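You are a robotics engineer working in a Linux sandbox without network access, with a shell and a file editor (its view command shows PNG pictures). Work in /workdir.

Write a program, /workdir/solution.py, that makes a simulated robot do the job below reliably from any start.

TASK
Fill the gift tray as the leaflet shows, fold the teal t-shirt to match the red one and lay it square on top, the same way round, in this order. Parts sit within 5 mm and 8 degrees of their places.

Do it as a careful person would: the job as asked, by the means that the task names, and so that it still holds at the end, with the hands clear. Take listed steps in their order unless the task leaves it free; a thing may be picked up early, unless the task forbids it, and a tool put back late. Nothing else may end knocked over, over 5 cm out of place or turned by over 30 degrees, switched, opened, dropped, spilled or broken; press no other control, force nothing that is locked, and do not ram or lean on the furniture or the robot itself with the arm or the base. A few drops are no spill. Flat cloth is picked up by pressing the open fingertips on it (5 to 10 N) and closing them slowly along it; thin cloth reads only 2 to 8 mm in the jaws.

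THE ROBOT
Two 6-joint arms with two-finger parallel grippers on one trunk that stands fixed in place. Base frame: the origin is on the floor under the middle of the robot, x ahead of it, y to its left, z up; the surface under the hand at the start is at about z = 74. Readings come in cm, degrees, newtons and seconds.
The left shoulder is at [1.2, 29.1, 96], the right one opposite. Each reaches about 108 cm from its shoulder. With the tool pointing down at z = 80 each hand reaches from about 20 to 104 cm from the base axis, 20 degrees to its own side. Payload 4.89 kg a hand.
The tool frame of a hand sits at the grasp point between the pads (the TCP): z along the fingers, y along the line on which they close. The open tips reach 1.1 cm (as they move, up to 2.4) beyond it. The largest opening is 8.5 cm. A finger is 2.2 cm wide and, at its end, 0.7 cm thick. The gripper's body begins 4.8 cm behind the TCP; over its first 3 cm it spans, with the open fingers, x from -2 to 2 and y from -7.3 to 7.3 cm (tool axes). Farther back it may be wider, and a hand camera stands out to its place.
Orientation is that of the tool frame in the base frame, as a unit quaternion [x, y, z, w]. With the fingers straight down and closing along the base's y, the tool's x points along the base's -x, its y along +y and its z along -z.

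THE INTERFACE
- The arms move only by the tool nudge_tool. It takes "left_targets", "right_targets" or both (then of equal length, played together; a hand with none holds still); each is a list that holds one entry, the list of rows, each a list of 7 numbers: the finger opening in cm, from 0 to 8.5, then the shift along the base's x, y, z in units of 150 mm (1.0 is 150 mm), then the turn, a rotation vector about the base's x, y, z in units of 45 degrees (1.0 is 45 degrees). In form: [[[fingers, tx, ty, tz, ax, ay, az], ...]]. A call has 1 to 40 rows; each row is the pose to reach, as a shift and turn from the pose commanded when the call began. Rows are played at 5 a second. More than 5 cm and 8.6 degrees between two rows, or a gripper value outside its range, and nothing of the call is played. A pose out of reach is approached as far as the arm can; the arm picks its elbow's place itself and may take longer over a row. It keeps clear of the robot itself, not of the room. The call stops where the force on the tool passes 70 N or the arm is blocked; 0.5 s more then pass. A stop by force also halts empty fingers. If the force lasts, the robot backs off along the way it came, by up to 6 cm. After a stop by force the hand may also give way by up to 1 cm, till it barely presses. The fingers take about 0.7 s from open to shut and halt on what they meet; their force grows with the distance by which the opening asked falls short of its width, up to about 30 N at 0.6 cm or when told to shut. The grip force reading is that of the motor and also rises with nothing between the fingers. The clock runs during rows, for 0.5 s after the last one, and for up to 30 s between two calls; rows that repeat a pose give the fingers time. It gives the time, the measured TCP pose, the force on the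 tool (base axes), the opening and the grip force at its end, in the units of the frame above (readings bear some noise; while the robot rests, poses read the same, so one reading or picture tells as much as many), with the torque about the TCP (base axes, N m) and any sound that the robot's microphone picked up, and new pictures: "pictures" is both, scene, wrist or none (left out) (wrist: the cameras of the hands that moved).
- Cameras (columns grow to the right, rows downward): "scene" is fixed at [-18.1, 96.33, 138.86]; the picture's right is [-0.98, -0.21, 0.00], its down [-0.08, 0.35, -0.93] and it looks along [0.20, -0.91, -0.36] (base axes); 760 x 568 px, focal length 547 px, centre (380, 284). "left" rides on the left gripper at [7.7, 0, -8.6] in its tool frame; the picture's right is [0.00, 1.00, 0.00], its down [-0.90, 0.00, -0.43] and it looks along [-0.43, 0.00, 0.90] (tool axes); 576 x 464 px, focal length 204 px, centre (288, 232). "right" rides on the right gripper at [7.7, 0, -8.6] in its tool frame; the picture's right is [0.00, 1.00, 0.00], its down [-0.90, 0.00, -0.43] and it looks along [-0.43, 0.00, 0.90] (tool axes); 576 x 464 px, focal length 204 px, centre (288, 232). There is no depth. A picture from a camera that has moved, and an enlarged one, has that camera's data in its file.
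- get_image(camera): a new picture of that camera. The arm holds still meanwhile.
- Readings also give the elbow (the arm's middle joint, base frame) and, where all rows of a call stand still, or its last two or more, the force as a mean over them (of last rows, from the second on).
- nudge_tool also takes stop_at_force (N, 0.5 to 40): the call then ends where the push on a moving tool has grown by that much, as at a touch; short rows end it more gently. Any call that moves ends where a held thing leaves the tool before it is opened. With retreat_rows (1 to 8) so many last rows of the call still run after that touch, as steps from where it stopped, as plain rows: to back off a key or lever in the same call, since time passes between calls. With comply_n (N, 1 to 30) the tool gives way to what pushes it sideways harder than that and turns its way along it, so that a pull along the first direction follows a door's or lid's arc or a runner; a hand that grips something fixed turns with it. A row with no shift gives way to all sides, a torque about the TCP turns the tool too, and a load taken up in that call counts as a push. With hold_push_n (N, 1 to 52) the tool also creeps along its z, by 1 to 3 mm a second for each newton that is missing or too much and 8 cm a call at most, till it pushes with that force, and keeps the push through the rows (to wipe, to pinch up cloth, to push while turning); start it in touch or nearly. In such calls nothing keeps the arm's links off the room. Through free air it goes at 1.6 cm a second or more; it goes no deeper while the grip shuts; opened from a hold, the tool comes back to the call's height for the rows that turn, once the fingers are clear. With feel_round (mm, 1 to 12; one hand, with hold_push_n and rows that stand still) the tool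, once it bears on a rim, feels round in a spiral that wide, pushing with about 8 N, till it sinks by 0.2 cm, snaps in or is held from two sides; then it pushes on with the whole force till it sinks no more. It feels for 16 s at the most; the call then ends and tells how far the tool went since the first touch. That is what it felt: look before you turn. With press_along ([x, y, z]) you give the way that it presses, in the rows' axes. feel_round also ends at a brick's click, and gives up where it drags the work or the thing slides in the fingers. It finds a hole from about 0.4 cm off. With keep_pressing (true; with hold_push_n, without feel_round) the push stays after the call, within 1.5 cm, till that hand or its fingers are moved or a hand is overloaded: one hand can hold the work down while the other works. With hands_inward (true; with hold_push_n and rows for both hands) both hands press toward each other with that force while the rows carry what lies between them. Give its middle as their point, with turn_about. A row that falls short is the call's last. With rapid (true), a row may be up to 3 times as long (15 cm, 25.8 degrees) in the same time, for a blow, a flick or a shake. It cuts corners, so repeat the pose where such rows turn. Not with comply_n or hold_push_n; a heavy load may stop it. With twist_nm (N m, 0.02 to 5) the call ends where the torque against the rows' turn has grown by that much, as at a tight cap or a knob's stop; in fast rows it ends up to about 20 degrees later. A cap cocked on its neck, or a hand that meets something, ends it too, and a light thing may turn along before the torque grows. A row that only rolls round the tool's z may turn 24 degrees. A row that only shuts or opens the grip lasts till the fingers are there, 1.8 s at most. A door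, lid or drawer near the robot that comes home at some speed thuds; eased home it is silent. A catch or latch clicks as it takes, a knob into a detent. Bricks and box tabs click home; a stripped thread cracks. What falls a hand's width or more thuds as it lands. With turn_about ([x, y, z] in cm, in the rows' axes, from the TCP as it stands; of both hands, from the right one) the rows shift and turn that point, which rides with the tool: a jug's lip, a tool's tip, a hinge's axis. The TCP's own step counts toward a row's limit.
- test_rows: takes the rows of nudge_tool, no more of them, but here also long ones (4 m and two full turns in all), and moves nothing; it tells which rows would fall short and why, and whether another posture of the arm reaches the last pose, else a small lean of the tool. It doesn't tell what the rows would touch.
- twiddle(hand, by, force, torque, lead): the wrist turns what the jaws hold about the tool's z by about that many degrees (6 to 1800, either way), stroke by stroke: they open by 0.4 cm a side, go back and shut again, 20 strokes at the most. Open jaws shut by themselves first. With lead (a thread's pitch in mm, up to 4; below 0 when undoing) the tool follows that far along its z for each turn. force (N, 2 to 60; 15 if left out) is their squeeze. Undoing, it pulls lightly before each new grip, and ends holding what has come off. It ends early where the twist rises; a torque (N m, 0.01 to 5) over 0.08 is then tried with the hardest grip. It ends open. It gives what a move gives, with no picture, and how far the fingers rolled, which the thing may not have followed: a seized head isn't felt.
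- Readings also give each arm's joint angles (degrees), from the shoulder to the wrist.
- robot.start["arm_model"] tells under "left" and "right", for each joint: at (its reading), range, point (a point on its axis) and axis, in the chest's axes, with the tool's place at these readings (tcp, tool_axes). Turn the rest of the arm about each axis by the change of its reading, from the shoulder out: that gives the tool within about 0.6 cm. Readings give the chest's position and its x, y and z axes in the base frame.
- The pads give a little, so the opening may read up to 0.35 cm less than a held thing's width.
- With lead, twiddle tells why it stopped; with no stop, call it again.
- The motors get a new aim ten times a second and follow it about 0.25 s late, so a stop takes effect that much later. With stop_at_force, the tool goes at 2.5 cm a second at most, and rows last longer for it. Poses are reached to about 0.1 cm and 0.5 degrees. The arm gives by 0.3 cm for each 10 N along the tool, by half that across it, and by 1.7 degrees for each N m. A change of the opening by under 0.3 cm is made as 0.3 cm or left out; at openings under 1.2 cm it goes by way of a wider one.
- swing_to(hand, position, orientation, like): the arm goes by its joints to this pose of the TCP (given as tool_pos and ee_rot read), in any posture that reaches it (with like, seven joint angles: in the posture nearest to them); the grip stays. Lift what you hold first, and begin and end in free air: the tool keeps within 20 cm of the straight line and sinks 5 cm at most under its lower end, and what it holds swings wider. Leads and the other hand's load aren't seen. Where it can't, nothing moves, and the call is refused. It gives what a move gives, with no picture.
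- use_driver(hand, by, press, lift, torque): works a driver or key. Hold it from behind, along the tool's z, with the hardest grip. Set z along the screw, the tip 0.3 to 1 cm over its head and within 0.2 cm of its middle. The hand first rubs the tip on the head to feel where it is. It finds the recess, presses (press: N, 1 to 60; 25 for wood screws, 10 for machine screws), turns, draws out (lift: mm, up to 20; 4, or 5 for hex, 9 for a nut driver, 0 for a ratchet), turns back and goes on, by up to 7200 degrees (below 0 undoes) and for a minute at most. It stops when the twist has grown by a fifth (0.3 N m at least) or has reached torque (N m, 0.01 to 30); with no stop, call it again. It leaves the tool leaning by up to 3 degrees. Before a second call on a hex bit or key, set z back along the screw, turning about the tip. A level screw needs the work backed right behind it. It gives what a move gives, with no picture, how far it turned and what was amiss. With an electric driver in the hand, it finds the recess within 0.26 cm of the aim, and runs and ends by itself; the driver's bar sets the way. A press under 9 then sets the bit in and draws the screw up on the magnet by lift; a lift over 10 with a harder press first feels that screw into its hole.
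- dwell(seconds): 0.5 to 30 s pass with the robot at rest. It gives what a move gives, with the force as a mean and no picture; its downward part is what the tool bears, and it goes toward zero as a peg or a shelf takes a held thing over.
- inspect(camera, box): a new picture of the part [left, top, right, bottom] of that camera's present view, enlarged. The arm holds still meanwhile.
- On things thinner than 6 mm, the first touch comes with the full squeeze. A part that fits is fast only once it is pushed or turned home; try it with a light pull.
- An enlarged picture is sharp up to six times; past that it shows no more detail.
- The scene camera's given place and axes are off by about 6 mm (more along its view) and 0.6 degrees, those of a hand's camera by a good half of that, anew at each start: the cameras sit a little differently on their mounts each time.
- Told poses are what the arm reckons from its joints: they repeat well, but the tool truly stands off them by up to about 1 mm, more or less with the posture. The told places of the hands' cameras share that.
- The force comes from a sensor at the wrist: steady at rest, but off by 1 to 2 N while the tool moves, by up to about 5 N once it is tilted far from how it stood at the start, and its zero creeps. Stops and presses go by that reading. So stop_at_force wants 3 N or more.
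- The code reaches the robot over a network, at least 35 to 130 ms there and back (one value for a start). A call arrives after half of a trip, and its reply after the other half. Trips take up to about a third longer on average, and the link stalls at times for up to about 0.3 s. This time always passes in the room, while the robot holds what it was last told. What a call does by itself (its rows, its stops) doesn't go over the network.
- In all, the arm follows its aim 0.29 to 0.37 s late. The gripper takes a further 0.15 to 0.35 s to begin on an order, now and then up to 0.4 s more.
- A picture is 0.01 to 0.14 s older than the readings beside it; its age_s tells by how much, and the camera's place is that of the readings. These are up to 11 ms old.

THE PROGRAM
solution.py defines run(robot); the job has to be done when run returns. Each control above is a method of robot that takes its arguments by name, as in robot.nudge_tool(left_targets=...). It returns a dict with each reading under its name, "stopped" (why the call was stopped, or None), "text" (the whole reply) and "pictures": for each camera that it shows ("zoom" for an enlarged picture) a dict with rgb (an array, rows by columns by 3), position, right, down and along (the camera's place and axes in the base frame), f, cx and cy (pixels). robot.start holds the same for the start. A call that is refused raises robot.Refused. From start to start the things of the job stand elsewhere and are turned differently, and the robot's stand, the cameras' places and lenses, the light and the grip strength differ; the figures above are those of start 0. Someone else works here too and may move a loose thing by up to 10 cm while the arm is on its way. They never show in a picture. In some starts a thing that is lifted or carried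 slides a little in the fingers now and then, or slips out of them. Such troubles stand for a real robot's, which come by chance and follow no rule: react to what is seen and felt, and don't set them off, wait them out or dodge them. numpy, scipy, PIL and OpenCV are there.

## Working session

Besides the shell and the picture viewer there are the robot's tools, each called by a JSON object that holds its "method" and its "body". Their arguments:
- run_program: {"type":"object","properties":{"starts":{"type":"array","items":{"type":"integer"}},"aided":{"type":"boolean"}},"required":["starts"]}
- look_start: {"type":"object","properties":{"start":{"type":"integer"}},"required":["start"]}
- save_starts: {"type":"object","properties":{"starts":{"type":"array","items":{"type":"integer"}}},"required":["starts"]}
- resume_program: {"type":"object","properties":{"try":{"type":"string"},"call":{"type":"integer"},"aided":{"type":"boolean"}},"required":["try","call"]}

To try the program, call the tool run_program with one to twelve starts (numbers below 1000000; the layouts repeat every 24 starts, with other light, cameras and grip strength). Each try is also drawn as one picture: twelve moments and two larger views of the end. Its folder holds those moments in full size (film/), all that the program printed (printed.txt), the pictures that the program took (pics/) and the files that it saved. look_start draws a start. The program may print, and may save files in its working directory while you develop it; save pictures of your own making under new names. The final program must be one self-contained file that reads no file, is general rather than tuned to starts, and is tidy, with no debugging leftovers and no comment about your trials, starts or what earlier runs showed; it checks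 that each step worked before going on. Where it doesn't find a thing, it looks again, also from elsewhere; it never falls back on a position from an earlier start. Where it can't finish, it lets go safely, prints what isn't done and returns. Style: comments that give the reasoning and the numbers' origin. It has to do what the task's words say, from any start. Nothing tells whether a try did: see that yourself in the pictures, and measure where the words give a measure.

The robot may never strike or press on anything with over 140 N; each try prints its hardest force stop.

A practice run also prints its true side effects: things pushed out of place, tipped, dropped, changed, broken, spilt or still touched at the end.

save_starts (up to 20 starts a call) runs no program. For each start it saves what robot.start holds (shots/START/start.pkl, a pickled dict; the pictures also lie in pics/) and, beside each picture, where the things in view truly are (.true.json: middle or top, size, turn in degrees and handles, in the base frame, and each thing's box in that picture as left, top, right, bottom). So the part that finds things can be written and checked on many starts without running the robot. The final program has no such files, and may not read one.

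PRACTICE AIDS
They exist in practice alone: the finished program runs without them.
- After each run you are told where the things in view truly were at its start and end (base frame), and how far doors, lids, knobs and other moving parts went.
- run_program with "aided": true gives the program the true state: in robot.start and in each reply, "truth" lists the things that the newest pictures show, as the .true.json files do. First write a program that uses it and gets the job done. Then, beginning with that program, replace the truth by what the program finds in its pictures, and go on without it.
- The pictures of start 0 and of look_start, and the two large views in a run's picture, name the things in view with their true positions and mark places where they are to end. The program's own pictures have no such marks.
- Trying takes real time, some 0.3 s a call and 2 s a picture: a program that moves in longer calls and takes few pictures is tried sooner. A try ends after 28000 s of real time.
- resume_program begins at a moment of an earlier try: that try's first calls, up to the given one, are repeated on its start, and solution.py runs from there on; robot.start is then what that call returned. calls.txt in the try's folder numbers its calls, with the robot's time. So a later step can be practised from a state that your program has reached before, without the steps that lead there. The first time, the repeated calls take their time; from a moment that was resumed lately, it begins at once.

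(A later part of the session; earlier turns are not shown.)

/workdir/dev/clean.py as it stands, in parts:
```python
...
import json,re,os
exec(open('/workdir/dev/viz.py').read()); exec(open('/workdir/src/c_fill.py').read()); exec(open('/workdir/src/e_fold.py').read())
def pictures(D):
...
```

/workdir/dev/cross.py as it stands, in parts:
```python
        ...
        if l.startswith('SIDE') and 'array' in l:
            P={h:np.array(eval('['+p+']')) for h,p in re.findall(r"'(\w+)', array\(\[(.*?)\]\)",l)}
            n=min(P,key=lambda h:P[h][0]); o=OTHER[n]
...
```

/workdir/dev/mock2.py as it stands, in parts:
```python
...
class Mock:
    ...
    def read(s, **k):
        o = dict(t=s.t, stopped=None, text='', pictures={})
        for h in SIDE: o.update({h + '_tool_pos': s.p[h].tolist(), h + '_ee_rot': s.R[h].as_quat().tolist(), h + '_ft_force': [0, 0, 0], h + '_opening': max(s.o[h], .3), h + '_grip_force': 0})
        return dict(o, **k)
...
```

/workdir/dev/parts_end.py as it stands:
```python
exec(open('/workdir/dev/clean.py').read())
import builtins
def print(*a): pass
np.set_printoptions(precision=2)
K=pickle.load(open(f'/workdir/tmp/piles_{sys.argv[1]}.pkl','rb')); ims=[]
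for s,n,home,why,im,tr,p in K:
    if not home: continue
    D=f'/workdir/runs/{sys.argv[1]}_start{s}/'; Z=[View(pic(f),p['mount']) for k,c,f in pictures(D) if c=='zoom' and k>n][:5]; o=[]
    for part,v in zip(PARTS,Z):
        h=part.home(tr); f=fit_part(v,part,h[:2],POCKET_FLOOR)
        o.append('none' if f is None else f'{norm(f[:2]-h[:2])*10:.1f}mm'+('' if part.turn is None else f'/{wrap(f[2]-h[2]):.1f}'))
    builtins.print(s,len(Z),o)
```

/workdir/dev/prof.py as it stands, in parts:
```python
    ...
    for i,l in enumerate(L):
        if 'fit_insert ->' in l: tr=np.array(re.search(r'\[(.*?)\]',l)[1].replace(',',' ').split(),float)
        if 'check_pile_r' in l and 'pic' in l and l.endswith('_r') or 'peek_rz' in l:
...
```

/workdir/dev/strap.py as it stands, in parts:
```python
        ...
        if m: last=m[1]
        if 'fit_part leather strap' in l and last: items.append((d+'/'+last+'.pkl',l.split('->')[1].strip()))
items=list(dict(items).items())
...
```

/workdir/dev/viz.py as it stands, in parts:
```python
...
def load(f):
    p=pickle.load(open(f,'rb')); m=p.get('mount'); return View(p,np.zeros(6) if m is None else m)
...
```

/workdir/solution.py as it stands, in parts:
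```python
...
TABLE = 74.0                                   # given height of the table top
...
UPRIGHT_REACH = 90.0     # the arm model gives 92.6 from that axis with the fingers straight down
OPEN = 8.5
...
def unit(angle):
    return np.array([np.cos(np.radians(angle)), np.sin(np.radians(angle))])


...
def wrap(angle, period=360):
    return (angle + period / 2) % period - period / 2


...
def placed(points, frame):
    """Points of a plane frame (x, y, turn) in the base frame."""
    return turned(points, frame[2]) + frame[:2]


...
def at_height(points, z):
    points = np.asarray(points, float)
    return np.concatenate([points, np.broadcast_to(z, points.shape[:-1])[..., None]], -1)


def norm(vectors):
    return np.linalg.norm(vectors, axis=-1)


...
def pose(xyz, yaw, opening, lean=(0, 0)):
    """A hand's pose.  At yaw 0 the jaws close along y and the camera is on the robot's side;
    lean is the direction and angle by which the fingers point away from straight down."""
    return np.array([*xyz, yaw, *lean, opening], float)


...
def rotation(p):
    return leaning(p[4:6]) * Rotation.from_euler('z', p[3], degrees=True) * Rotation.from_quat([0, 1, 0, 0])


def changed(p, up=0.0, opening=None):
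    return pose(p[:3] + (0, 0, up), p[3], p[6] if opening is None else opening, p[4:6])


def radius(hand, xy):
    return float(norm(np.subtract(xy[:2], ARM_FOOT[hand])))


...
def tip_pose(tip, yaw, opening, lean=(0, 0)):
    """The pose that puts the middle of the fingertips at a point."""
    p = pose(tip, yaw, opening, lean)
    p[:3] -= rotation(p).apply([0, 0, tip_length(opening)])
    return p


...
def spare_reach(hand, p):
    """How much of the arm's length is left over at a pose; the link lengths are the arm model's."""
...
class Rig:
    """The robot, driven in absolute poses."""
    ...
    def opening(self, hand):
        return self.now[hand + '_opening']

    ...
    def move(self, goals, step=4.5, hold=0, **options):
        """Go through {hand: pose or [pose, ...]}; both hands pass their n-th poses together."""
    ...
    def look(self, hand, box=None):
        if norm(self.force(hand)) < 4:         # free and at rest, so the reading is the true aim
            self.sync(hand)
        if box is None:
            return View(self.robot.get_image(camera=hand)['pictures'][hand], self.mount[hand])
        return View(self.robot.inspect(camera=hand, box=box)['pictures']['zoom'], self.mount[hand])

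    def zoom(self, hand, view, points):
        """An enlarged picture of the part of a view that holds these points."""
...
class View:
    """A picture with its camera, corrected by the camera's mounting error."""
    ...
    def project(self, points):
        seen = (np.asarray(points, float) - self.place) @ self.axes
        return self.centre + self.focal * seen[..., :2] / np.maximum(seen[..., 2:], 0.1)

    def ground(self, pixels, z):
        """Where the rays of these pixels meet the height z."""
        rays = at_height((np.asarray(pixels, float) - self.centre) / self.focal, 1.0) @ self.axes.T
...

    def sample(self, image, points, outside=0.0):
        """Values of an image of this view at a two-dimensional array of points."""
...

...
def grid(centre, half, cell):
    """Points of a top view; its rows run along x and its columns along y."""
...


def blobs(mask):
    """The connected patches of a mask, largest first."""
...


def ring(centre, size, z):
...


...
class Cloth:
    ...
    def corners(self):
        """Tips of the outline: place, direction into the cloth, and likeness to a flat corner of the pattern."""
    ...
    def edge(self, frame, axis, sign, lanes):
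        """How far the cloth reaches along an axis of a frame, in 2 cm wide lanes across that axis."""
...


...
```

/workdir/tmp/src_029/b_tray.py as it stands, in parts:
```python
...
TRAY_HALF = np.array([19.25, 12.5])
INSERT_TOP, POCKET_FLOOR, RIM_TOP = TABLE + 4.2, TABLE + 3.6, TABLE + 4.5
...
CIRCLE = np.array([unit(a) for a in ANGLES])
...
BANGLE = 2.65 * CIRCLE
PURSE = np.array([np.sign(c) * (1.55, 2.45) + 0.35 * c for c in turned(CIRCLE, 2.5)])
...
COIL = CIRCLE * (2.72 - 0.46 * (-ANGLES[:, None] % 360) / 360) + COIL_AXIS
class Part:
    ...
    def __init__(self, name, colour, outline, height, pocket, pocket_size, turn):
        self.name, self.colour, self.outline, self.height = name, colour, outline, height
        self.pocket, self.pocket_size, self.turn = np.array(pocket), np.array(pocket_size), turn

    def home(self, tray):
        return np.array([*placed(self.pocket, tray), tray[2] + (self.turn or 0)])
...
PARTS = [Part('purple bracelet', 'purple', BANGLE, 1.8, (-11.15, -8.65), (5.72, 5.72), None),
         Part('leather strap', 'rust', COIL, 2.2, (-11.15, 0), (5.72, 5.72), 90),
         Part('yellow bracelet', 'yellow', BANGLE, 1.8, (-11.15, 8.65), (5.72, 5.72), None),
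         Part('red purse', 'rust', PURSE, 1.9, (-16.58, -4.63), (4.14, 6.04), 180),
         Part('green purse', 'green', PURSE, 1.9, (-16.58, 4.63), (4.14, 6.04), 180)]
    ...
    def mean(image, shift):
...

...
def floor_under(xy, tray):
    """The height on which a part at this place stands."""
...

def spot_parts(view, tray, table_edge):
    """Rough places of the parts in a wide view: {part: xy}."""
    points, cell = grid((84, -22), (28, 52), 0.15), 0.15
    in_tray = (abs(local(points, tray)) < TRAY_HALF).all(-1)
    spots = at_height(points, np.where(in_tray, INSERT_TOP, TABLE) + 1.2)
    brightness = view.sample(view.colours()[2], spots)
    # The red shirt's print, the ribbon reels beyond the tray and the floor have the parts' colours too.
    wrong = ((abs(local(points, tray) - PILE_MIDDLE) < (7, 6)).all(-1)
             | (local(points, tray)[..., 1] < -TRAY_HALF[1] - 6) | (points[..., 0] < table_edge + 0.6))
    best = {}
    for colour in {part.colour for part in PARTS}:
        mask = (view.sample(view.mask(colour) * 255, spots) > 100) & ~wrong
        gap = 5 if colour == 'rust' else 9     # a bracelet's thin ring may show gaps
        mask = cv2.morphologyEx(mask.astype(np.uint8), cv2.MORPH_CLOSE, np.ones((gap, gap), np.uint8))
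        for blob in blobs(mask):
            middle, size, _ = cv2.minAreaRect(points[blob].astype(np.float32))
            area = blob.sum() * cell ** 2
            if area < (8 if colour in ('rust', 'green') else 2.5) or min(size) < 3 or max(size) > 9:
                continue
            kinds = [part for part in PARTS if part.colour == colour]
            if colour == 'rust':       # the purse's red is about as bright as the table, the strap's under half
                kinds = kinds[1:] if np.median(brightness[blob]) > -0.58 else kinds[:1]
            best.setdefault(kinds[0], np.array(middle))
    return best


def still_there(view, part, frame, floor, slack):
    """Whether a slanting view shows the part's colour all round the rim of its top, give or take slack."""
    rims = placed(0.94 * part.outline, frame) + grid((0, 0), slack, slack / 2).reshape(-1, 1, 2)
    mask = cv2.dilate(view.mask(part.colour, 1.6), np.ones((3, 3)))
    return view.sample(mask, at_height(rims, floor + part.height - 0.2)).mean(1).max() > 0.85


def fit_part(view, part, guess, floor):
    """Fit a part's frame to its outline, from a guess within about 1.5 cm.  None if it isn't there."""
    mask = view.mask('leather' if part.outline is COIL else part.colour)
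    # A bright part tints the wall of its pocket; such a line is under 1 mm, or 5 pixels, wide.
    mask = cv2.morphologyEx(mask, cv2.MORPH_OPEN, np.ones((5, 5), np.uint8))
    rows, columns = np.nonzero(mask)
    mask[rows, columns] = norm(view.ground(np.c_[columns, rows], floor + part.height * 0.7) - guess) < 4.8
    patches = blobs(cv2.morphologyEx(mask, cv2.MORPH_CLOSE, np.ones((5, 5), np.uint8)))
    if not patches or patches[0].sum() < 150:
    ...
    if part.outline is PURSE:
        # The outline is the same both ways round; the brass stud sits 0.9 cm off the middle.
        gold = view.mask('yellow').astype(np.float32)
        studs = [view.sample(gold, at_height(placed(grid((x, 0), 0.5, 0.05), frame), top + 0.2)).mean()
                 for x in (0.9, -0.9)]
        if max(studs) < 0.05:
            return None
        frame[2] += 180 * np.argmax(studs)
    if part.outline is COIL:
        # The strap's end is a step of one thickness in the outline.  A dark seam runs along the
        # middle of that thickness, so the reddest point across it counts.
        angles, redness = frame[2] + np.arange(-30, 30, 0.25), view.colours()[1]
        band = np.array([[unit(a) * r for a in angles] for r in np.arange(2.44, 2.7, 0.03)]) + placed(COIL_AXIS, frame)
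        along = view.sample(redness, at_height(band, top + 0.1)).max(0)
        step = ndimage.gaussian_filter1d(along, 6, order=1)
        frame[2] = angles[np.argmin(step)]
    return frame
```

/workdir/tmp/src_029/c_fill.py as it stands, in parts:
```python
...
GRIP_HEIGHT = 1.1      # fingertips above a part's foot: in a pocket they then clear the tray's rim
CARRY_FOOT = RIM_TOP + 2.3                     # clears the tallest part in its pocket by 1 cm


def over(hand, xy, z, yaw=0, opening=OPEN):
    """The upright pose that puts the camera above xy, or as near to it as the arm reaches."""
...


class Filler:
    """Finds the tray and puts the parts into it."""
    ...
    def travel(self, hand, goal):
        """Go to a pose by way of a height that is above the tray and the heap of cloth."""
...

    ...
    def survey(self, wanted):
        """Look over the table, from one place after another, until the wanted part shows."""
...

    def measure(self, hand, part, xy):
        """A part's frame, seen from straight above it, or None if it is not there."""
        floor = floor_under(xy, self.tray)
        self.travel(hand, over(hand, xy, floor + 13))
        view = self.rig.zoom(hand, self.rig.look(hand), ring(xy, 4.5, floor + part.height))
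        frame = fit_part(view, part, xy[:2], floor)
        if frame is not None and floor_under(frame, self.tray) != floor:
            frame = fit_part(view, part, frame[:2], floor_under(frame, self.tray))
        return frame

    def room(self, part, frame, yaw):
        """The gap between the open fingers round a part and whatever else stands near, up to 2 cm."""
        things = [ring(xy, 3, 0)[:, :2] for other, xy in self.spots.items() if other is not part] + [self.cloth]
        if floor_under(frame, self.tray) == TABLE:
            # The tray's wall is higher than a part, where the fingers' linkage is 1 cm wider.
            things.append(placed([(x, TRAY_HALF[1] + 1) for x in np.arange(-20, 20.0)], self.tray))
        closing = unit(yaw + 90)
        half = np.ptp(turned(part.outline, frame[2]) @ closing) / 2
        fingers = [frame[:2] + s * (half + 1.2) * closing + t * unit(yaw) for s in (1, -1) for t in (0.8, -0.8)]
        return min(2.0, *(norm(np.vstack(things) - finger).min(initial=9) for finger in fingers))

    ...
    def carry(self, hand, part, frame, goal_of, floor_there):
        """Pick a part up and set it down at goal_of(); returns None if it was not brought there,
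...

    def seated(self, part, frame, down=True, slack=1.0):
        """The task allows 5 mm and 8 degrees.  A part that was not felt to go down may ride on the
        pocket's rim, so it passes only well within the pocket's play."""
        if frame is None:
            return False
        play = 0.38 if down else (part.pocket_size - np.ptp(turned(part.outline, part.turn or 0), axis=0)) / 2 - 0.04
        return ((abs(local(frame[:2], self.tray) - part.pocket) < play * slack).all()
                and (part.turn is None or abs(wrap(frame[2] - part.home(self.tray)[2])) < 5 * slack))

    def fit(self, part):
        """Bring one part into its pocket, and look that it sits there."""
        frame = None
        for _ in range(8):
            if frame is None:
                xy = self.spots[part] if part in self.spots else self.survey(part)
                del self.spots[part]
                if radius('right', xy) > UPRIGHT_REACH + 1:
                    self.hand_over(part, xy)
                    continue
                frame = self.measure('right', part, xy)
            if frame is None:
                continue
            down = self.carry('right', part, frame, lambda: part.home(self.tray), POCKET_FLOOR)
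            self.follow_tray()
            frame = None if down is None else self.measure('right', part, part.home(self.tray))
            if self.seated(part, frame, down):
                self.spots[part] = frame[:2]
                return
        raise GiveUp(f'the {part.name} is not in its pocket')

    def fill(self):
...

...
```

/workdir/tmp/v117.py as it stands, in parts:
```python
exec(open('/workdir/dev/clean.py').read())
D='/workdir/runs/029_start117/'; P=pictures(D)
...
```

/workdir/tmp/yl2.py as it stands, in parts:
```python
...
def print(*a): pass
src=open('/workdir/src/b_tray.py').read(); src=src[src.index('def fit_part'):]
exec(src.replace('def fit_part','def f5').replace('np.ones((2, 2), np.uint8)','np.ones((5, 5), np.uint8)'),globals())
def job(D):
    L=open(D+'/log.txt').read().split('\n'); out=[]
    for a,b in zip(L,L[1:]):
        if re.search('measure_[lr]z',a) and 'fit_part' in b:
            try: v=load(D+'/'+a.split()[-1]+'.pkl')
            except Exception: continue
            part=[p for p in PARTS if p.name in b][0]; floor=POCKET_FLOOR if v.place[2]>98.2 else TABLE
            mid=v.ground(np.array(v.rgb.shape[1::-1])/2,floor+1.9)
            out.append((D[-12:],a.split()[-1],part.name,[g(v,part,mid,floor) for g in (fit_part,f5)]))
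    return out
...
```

View /workdir/tmp/m2.png

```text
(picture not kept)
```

```bash
cd /workdir; cmp solution.py tmp/final_029.py && echo same; python3 dev/piles.py 029 4 112 113 114 115 116 118 119 120 121 122 123; python3 dev/parts_end.py 029; for s in 112 113 114 115 116 118 119 120 121 122 123; do cat runs/029_start$s/printed.txt; done
```

```text
same
112 339 away sh0.68 [23.14 19.87] off 1.10 step 0.67 area 0.929 col [-0.03  0.43] pr 57 
112 357 home sh0.71 [22.83 19.91] off 1.13 step 0.86 area 0.935 col [-0.34  0.37] pr 59 
113 415 away sh0.65 [22.51 19.98] off 1.49 step 0.76 area 0.927 col [-0.53 -0.91] pr 57 
113 433 home sh0.65 [22.18 19.51] off 1.32 step 0.40 area 0.942 col [-0.78 -0.73] pr 57 
114 406 away sh0.74 [22.11 19.6 ] off 0.74 step 0.28 area 0.942 col [-0.47  0.56] pr 57 
114 424 home sh0.68 [21.78 19.31] off 0.81 step 0.49 area 0.958 col [-0.58  0.31] pr 58 
115 349 away sh0.61 [23.47 19.69] off 1.01 step 0.57 area 0.928 col [-0.08 -0.7 ] pr 57 
115 367 home sh0.69 [23.06 19.53] off 0.78 step 0.46 area 0.935 col [-0.18 -0.4 ] pr 57 
116 321 away sh0.60 [22.03 19.6 ] off 1.31 step 0.47 area 0.933 col [-0.32  0.12] pr 58 
116 339 home sh0.63 [21.58 19.5 ] off 1.82 step 0.42 area 0.927 col [-0.28  0.23] pr 60 
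118 420 away sh0.73 [22.39 20.07] off 1.14 step 0.38 area 0.951 col [-0.35 -0.12] pr 57 
118 438 home sh0.71 [21.96 19.8 ] off 1.20 step 0.27 area 0.970 col [-0.73  0.57] pr 57 
119 514 away sh0.56 [23.17 19.11] off 1.62 step 0.65 area 0.908 col [0.13 0.65] pr 54 
119 531 home sh0.65 [22.54 18.91] off 1.69 step 0.68 area 0.896 col [0.21 0.69] pr 56 
120 457 away sh0.66 [22.53 18.54] off 0.50 step 0.30 area 0.943 col [-0.23 -0.38] pr 56 
120 475 home sh0.73 [22.19 18.33] off 1.04 step 0.33 area 0.953 col [-0.34  0.24] pr 57 
121 310 away sh0.71 [23.4  19.73] off 0.54 step 2.15 area 0.884 col [-0.05  1.27] pr 61 step area 
121 544 away sh0.69 [23.5  20.46] off 1.75 step 1.03 area 0.884 col [-0.03 -0.97] pr 57 area 
121 561 home sh0.68 [22.96 20.21] off 1.57 step 0.62 area 0.884 col [-0.01 -0.89] pr 57 area 
122 379 away sh0.66 [24.1  19.05] off 1.90 step 0.48 area 0.920 col [0.11 0.36] pr 56 
122 397 home sh0.74 [23.93 19.13] off 1.93 step 0.35 area 0.904 col [0.56 0.45] pr 57 
123 444 away sh0.61 [22.27 20.08] off 1.79 step 0.97 area 0.918 col [-0.48 -0.04] pr 58 
123 461 home sh0.73 [22.06 19.82] off 1.72 step 1.21 area 0.913 col [-0.36  0.26] pr 59 
112 5 ['0.7mm', '1.1mm/0.9', '0.8mm', '0.9mm/-0.5', '0.2mm/0.3']
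113 5 ['1.6mm', '1.0mm/0.7', '0.3mm', '1.4mm/-0.5', '1.9mm/0.2']
114 5 ['0.8mm', '0.9mm/0.8', '1.1mm', '0.7mm/-0.5', '0.8mm/0.3']
115 5 ['1.3mm', '0.7mm/1.2', '0.6mm', '1.9mm/-0.6', '0.7mm/0.1']
116 5 ['1.9mm', '2.9mm/-0.7', '0.5mm', '1.9mm/-0.9', '1.7mm/0.3']
118 5 ['1.2mm', '1.4mm/1.1', '1.2mm', '1.4mm/-0.3', '0.9mm/-0.3']
119 5 ['0.7mm', '1.5mm/1.4', '0.9mm', '1.4mm/-0.6', '0.8mm/0.7']
120 5 ['0.5mm', '0.8mm/0.7', '0.9mm', '1.1mm/-0.2', '0.6mm/0.0']
121 5 ['1.9mm', '2.8mm/0.2', '1.8mm', '1.6mm/-0.6', '2.1mm/0.4']
122 5 ['1.1mm', '0.8mm/0.8', '0.4mm', '1.2mm/-0.8', '0.2mm/-0.3']
123 5 ['0.7mm', '1.5mm/0.6', '1.7mm', '0.9mm/-1.5', '1.1mm/-0.0']
```

View /workdir/tmp/m2.png

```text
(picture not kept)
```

```bash
cd /workdir; cat dev/harness.py dev/tools.py | head -90; grep -l "left the tool" runs/02[2-5]_start*/log.txt | wc -l; grep -h "left the tool" runs/02[2-5]_start*/log.txt | grep "fill" | cut -c1-200
```

```text
# ---------------- development harness (not part of the final program)
import builtins, pickle, time, traceback, sys
np.set_printoptions(precision=2, suppress=True, linewidth=200)
T0 = time.time(); DEV = dict(n=0, truth=None, rig=None, keep=True)
def print(*a):
    with open('log.txt', 'a') as f: builtins.print(*a, file=f)
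class Spy:
    def __init__(s, r): s.r = r; s.start = r.start; s.Refused = r.Refused; s.k = 0
    def __getattr__(s, name):
        def call(**kw):
            o = getattr(s.r, name)(**kw); s.k += 1
            who = '<'.join(f.name for f in traceback.extract_stack()[::-1][1:7] if f.name not in ('play', 'move', 'look', 'zoom', 'travel', '<lambda>', '<listcomp>', 'carry', '<genexpr>'))[:40]
            if o.get('truth'): DEV['truth'] = o['truth']
            if name == 'test_rows': print(f'#{s.k} test', o['text'][:110])
            elif o.get('pictures') and name != 'nudge_tool':
                cam = kw['camera']; p = o['pictures'][cam if name == 'get_image' else 'zoom']; DEV['n'] += 1
                fn = f"{DEV['n']:03d}_{DEV.get('tag') or who.split('<')[0]}_{cam[0]}{'z' if name == 'inspect' else ''}"
                pickle.dump(dict(p, truth=o.get('truth'), mount=DEV['rig'].mount.get(cam), reading={k: v for k, v in DEV['rig'].now.items() if k not in ('pictures', 'text', 'truth')}), open(fn + '.pkl', 'wb'))
                print(f'#{s.k} pic', fn)
            else:
                hs = [h for h in SIDE if h + '_targets' in kw] or SIDE
                print(f"#{s.k} t{o['t']:.1f} r{time.time() - T0:.0f} {who}", *[f"| {h[0]} {np.round(o[h + '_tool_pos'], 1).tolist()} F{o[h + '_ft_force']} o{o[h + '_opening']} g{o[h + '_grip_force']}" for h in hs], (o['stopped'] or '')[:90], *[f'{k}: {str(v)[:100]}' for k, v in o.items() if 'reach' in k or 'sound' in k or 'short' in k])
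            return o
        return call
_init = Rig.__init__
def _keep(self, robot): DEV['rig'] = self; _init(self, robot)
Rig.__init__ = _keep
def _traced(name):
    f = globals()[name]
    def g(*a, **k):
        r = f(*a, **k); print('    ', name, *[x.name for x in a if hasattr(x, 'name')], '->', {q.name: v for q, v in r.items()} if name == 'spot_parts' else r); return r
    globals()[name] = g
for _n in ('fit_part', 'fit_insert', 'spot_parts', 'find_table_edge'): _traced(_n)
_run = run
def run(robot):
    try: _run(Spy(robot))
    except Exception: print(traceback.format_exc()); builtins.print('EXC', traceback.format_exc()[-200:])
    print('real', time.time() - T0)


def peek(folder, view):
    folder.rig.zoom('right', view, ring(placed(PILE_MIDDLE, folder.filler.tray), 16, PILE_TOP))
_scan = Folder.scan
def scan(self, *a):
    c = _scan(self, *a); print('SCAN area', c.area, [(t['own_corners'], t['neck'], t['lies_open'], t['top_z']) for t in DEV['truth'] or [] if t['name'] == 'teal t-shirt'])
    return c
Folder.scan = scan
def _limited(name):
    f = getattr(Folder, name)
    def g(self, *a):
        if time.time() - T0 > OPT.get('limit', 4000) and name != 'side_grips': raise GiveUp('dev time limit')
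        if name in VARY: VARY[name](self)
        return f(self, *a)
    setattr(Folder, name, g)
VARY = {}
for _n in ('lay_by_side', 'shake_out', 'side_grips'): _limited(_n)
_fill = Filler.fill
def fill(f): _fill(f); print('FILLED', f.tray.tolist(), f.table_edge, f.rig.mount['right'].tolist())
Filler.fill = fill
_main = run
8
#83 t112.7 r146 fit<fill<fill | r [75.8, -26.9, 83.8] F[-0.1, -0.2, -0.6] o4.89 g0.1 stopped in row 8 (right hand): the held thing left the tool; the commanded pose is now the
#83 t107.8 r142 fit<fill<fill | r [75.0, -44.7, 83.9] F[0.4, 0.0, -0.1] o4.75 g0.0 stopped in row 8 (right hand): the held thing left the tool; the commanded pose is now the
#101 t147.9 r258 fit<fill<fill | r [67.0, -53.2, 84.3] F[0.4, 0.0, -0.8] o2.74 g0.1 stopped in row 27 (right hand): the held thing left the tool; the commanded pose is now th
#83 t109.7 r154 fit<fill<fill | r [68.2, -25.6, 84.2] F[-0.4, 0.7, -0.2] o3.0 g0.8 stopped in row 13 (right hand): the held thing left the tool; the commanded pose is now th
```

```bash
cd /workdir; python3 - <<'EOF'
def sub(f,a,b):
    s=open(f).read(); assert s.count(a)==1,(f,a,s.count(a)); open(f,'w').write(s.replace(a,b))
B,C='src/b_tray.py','src/c_fill.py'
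s=open(B).read(); i=s.index('def fit_part'); j=s.index("    if part.outline is COIL:\n        # The strap's end")
s=s[:i]+'''def part_hull(view, part, guess, floor):
    """The pixels that span the largest patch of a part's colour near a guess; None if there is none."""
    mask = view.mask('leather' if part.outline is COIL else part.colour)
    # A bright part tints the wall of its pocket; such a line is under 1 mm, or 5 pixels, wide.
    mask = cv2.morphologyEx(mask, cv2.MORPH_OPEN, np.ones((5, 5), np.uint8))
    rows, columns = np.nonzero(mask)
    mask[rows, columns] = norm(view.ground(np.c_[columns, rows], floor + part.height * 0.7) - guess) < 4.8
    patches = blobs(cv2.morphologyEx(mask, cv2.MORPH_CLOSE, np.ones((5, 5), np.uint8)))
    if not patches or patches[0].sum() < 150:
        return None
    return cv2.convexHull(np.argwhere(patches[0])[:, ::-1].astype(np.float32))[:, 0]


def fit_standing(view, part, guess, floor):
    """The frame of a part that stands on its edge, with y along its length; else None."""
    hull = part_hull(view, part, guess, floor)
    if hull is None:
        return None
    # Its ends show from about three quarters of its height, be they round or square.
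    middle, size, turn = cv2.minAreaRect(view.ground(hull, floor + 0.75 * part.width).astype(np.float32))
    if abs(np.sort(size) - (part.height, part.length)).max() > 0.8:
        return None
    return np.array([*middle, turn + 90 * (size[0] > size[1])])


def fit_part(view, part, guess, floor, face_up=True):
    """Fit a part's frame to its outline, from a guess within about 1.5 cm.  None if it doesn't
    lie there with the given face up; a bracelet is the same both ways up."""
    hull = part_hull(view, part, guess, floor)
    if hull is None or (part.outline is BANGLE and not face_up):
        return None
    top = floor + part.height - 0.1            # the edges are rounded by about 0.1 cm
    extent = (view.ground(hull, top) @ CIRCLE.T).max(0)

    def misfit(values, mirror):
        """How far the picture's outline reaches past the model's in each direction."""
        rim = placed(part.outline * (1, mirror), values)
        foot = view.ground(view.project(at_height(rim, floor + 0.3)), top)
        return extent - (np.vstack([rim, foot]) @ CIRCLE.T).max(0) - values[3]

    middle = 2 * extent @ CIRCLE / len(CIRCLE)
    turns = [0] if part.turn is None else range(0, 360, 45)
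    mirrors = (1, -1) if part.outline is COIL else (1,)        # upside down, the spiral winds the other way
    fit, mirror = min(((least_squares(misfit, [*middle, turn, 0], loss='soft_l1', f_scale=0.04,
                                      x_scale=[1, 1, 30, 1], args=[mirror]), mirror)
                       for turn in turns for mirror in mirrors), key=lambda found: found[0].cost)
    if np.percentile(abs(fit.fun), 70) > 0.1 or abs(fit.x[3]) > 0.25:
        return None
    frame = np.array([*fit.x[:2], wrap(fit.x[2])])
    if part.outline is PURSE:
        # The outline is the same both ways round; the brass stud sits 0.9 cm off the middle of its face.
        gold = view.mask('yellow').astype(np.float32)
        studs = [view.sample(gold, at_height(placed(grid((x, 0), 0.5, 0.05), frame), top + 0.2)).mean()
                 for x in (0.9, -0.9)]
        if (max(studs) > 0.05) != face_up:
            return None
        frame[2] += 180 * np.argmax(studs)
    if part.outline is COIL and (mirror == 1) != face_up:
        return None
'''+s[j:].replace("    if part.outline is COIL:\n        # The strap's end","    if part.outline is COIL and face_up:\n        # The strap's end")
open(B,'w').write(s)
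sub(B,"""        self.pocket, self.pocket_size, self.turn = np.array(pocket), np.array(pocket_size), turn
""","""        self.pocket, self.pocket_size, self.turn = np.array(pocket), np.array(pocket_size), turn
        self.width, self.length = np.ptp(outline, axis=0)
""")
sub(B,"""            if area < (8 if colour in ('rust', 'green') else 2.5) or min(size) < 3 or max(size) > 9:""",
"""            # On its edge a part is 1.8 cm wide.
            if area < (8 if colour in ('rust', 'green') else 2.5) or min(size) < 1.6 or not 3.5 < max(size) < 9:""")
sub(C,'''    def measure(self, hand, part, xy):
        """A part's frame, seen from straight above it, or None if it is not there."""
        floor = floor_under(xy, self.tray)
        self.travel(hand, over(hand, xy, floor + 13))
        view = self.rig.zoom(hand, self.rig.look(hand), ring(xy, 4.5, floor + part.height))
''','''    def close_view(self, hand, part, xy):
        """A view from straight above a place, and the height of the floor there."""
        floor = floor_under(xy, self.tray)
        self.travel(hand, over(hand, xy, floor + 13))
        return self.rig.zoom(hand, self.rig.look(hand), ring(xy, 4.5, floor + part.height)), floor

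    def measure(self, hand, part, xy):
        """A part's frame, or None if it does not lie there face up."""
        view, floor = self.close_view(hand, part, xy)
''')
sub(C,'''    def room(self, part, frame, yaw):
        """The gap between the open fingers round a part and whatever else stands near, up to 2 cm."""
        things = [ring(xy, 3, 0)[:, :2] for other, xy in self.spots.items() if other is not part] + [self.cloth]
        if floor_under(frame, self.tray) == TABLE:
            # The tray's wall is higher than a part, where the fingers' linkage is 1 cm wider.
            things.append(placed([(x, TRAY_HALF[1] + 1) for x in np.arange(-20, 20.0)], self.tray))
        closing''','''    def obstacles(self, part, floor):
        """Points of what stands in the way of a hand that works on a part at this height."""
        things = [ring(xy, 3, 0)[:, :2] for other, xy in self.spots.items() if other is not part] + [self.cloth]
        if floor == TABLE:
            # The tray's wall is higher than a part, where the fingers' linkage is 1 cm wider.
            things.append(placed([(x, TRAY_HALF[1] + 1) for x in np.arange(-20, 20.0)], self.tray))
        return np.vstack(things)

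    def room(self, part, frame, yaw):
        """The gap between the open fingers round a part and whatever else stands near, up to 2 cm."""
        things = self.obstacles(part, floor_under(frame, self.tray))
        closing''')
sub(C,"norm(np.vstack(things) - finger)","norm(things - finger)")
sub(C,'''    def seated(self''','''    def turning_place(self, part):
        """A frame on the table where the leaning hand, which takes 12 cm either way along its x, has most room."""
        things = self.obstacles(part, TABLE)

        def merit(place):
            poses = (tip_pose((*place[:2], TABLE + 2), place[2], OPEN, lean * unit(place[2])) for lean in TURNING_LEANS)
            gaps = norm(things[:, None] - placed([(x, 0) for x in range(-12, 13, 3)], place)).min(0)
            return min(spare_reach('right', p) for p in poses) > 1.5, min(gaps.min(), 9) + gaps[4]

        return max((np.array([*xy, yaw]) for xy in grid((self.table_edge + 9, -14), (4, 20), 2).reshape(-1, 2)
                    for yaw in (-90, 90)), key=merit)

    def tilt(self, part, start, end):
        """Grip a part by its ends with the hand at one pose and let it go at another.  Returns whether that worked."""
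        rig, squeeze = self.rig, part.length - 0.8
        if not rig.move({'right': start}, step=0.5, hold=1, stop_at_force=6):
            return False
        rig.move({'right': changed(start, opening=squeeze)}, hold=1)
        # Turning on the spot takes 2.5 cm for the part's corners.
        up = 2.5 if norm(start[:2] - end[:2]) < 6 else CARRY_FOOT - TABLE
        held = (abs(rig.opening('right') - part.length) < 0.6
                and rig.move({'right': [changed(p, up, squeeze) for p in (start, end)]}, step=3.5, hold=1))
        if held:
            rig.move({'right': changed(end, 0, squeeze)}, step=0.4, hold=1, stop_at_force=5)
        rig.move({'right': changed(rig.aim['right'], opening=end[6])}, hold=2)
        return held

    def turn_up(self, part, xy):
        """A part that slipped may have fallen on its back or its edge.  The hand cannot lean far
        enough for half a turn, so it stands the part on its edge and then tips it over."""
        def at(frame, height, lean, past):
            """The open fingertips this far past the part's middle, which is at this height."""
            p = tip_pose((*frame[:2], height), frame[2], part.length, lean * unit(frame[2]))
            return pose(p[:3] + rotation(p).apply([0, 0, past]), p[3], part.length + 1.8, p[4:6])

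        view, floor = self.close_view('right', part, xy)
        lying, standing = fit_part(view, part, xy, floor, face_up=False), fit_standing(view, part, xy, floor)
        place, (first, last) = self.turning_place(part), TURNING_LEANS
        print('TURN', part.name, xy, lying, standing, place)  # DEV
        if lying is not None:
            if self.carry('right', part, lying, lambda: place, TABLE) is None:
                return
            # With the tips 0.25 cm past the middle, their lower corners just clear the table.
            start = at(place, TABLE + part.height / 2, first, 0.25)
            self.travel('right', changed(start, 3))
            if not self.tilt(part, start, at(place, TABLE + part.width / 2 + 0.15, last, 0.25)):
                return
            start = at(place, TABLE + part.width / 2, 0, 0.8)
            self.rig.move({'right': start})    # the open jaws keep a round part from rolling off
        elif standing is not None:
            standing[2] = wrap(standing[2] - place[2] / 2, 180) + place[2] / 2
            start = at(standing, floor + part.width / 2, 0, 0.8)
            self.travel('right', changed(start, 5))
        else:
            return
        # Let go with its lower edge 0.3 cm over the table, it is far past its balance and falls flat.
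        self.tilt(part, start, at(place, TABLE + abs(unit(last)) @ (part.width, part.height) / 2 + 0.3, last, 0.8))

    def seated(self''')
sub(C,'''CARRY_FOOT = RIM_TOP + 2.3                     # clears the tallest part in its pocket by 1 cm
''','''CARRY_FOOT = RIM_TOP + 2.3                     # clears the tallest part in its pocket by 1 cm
TURNING_LEANS = (30, -60)      # a quarter turn apart; the camera comes down with the first, the wrist with the second
''')
sub(C,'''        for _ in range(8):
            if frame is None:''','''        for _ in range(10):
            if frame is None:''')
sub(C,'''            if frame is None:
                continue
            down''','''            if frame is None:
                self.turn_up(part, xy)
                continue
            down''')
EOF
cat > dev/p12.py <<'EOF'
OPT = dict(limit=1500)
_fit = Filler.fit
def parts_truth():
    return [(t['name'][:6], t['centre'], t['yaw'], t['tilt']) for t in DEV['truth'] or [] if any(w in t['name'] for w in ('bracelet', 'strap', 'purse'))]
def fit(self, part):
    """Test scaffold: first put the part on its back or its edge."""
    global fit_part
    k = PARTS.index(part); mode = (k + DEV['mode']) % 2 if part.outline is not BANGLE else (1 if (k // 2 + DEV['mode']) % 2 else None)
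    if mode is not None and part not in DEV['done']:
        DEV['done'].append(part)
        xy = self.spots[part] if part in self.spots else self.survey(part); del self.spots[part]
        if radius('right', xy) < UPRIGHT_REACH:
            real, tilt, calls = fit_part, Filler.tilt, []
            fit_part = lambda v, p, g, f, face_up=True: real(v, p, g, f)
            def once(s, *a):
                calls.append(1)
                return False if mode == 1 and len(calls) > 1 else tilt(s, *a)
            Filler.tilt = once
            try: self.turn_up(part, xy)
            finally: fit_part, Filler.tilt = real, tilt
            self.survey(part); print('SPOILT', part.name, 'edge' if mode else 'back', parts_truth())
    _fit(self, part); print('FITTED', part.name)
Filler.fit = fit
def run(robot):
    DEV['mode'] = int(robot.start['right_tool_pos'][1] * 100) % 2; DEV['done'] = []
    rig = Rig(robot); f = Filler(rig)
    try: f.fill()
    except GiveUp as e: print('GIVEUP', e); builtins.print('GIVEUP', e)
    f.travel('right', pose((82, -48, 108), 0, OPEN)); rig.look('right'); print('END', parts_truth())
EOF
cat > buildt.sh <<'EOF'
#!/bin/sh
# test builds never run to their end, so that they cannot become the fallback program
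cd /workdir; cat src/*.py dev/tools.py dev/$1.py dev/harness.py > solution.py
printf '\n_whole = run\ndef run(robot):\n    _whole(robot)\n    raise SystemError("test build")\n' >> solution.py
python3 -c "exec(open('solution.py').read())" && echo built
EOF
chmod +x buildt.sh
cat > tmp/mir.py <<'EOF'
exec(open('/workdir/dev/clean.py').read())
import builtins
from multiprocessing import Pool
def print(*a): pass
old=open('/workdir/tmp/src_029/b_tray.py').read()
exec(old[old.index('def spot_parts'):old.index('def still_there')].replace('def spot_parts','def spot_old'))
def job(D):
    L=open(D+'/log.txt').read().split('\n'); out=[]; tr=None; edge=None
    for a,b in zip(L,L[1:]):
        if 'fit_insert ->' in a: tr=np.array(re.search(r'\[(.*?)\]',a)[1].replace(',',' ').split(),float)
        if re.search('measure_[lr]z',a) and 'fit_part leather' in b:
            v=load(D+'/'+a.split()[-1]+'.pkl'); part=PARTS[1]; floor=POCKET_FLOOR if v.place[2]>98.2 else TABLE
            m=View(dict(v.picture,rgb=v.rgb[:,::-1].copy(),cx=v.rgb.shape[1]-v.picture['cx']),np.zeros(6))
            r=[]
            for w in (v,m):
                mid=w.ground(np.array(w.rgb.shape[1::-1])/2,floor+1.9)
                r+=[fit_part(w,part,mid,floor,u) is not None for u in (True,False)]
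            out.append(('strap',tuple(r)))
        if re.search('survey_r',a) and ' pic ' in a:
            v=load(D+'/'+a.split()[-1]+'.pkl'); edge=59.8 if tr[0]<86 else 64.6
            A,B=spot_old(v,tr,edge),spot_parts(v,tr,edge)
            diff=[(p.name,A.get(p),B.get(p)) for p in PARTS if (p in A)!=(p in B) or (p in A and norm(A[p]-B[p])>.1)]
            out.append(('spot',str((D[-11:],a.split()[-1],diff)) if diff else 'same'))
    return out
import collections
with Pool(6) as P: O=sum(P.map(job,sorted(glob.glob('/workdir/runs/02[345]_start*'))),[])
for k,n in collections.Counter(O).items(): builtins.print(n,k)
EOF
nproc; time python3 tmp/mir.py
```

```text
2
73 ('spot', 'same')
129 ('strap', (True, False, False, True))
1 ('spot', "('023_start38', '012_survey_r', [('yellow bracelet', None, array([ 84., -37.]))])")
1 ('spot', "('023_start41', '012_survey_r', [('yellow bracelet', None, array([ 85.9, -38.4]))])")
1 ('spot', "('024_start48', '012_survey_r', [('yellow bracelet', None, array([ 83.6, -39.1]))])")
1 ('spot', "('024_start49', '012_survey_r', [('yellow bracelet', None, array([ 91.9, -33.4]))])")
1 ('spot', "('024_start51', '012_survey_r', [('yellow bracelet', None, array([ 95.8, -34.2]))])")
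1 ('spot', "('024_start51', '013_survey_rz', [('yellow bracelet', None, array([ 95.5, -33.8]))])")
1 ('spot', "('024_start51', '030_survey_r', [('yellow bracelet', None, array([ 95.9, -34. ]))])")
1 ('spot', "('024_start53', '012_survey_r', [('yellow bracelet', None, array([ 78.5, -18.7]))])")
1 ('spot', "('024_start55', '012_survey_r', [('yellow bracelet', None, array([ 90.8, -36.3]))])")
1 ('spot', "('024_start58', '012_survey_r', [('yellow bracelet', None, array([ 81. , -29.4]))])")
1 ('spot', "('024_start59', '012_survey_r', [('purple bracelet', None, array([ 68.6, -21. ]))])")
1 ('spot', "('025_start61', '012_survey_r', [('yellow bracelet', None, array([ 67.7, -39.6]))])")
1 ('spot', "('025_start64', '012_survey_r', [('yellow bracelet', None, array([ 64.9, -37. ]))])")
1 ('spot', "('025_start65', '012_survey_r', [('yellow bracelet', None, array([ 86.1, -38.6]))])")
1 ('spot', "('025_start70', '012_survey_r', [('yellow bracelet', None, array([ 71.9, -29.1]))])")
real	0m46.154s
user	1m26.548s
sys	0m3.739s
```

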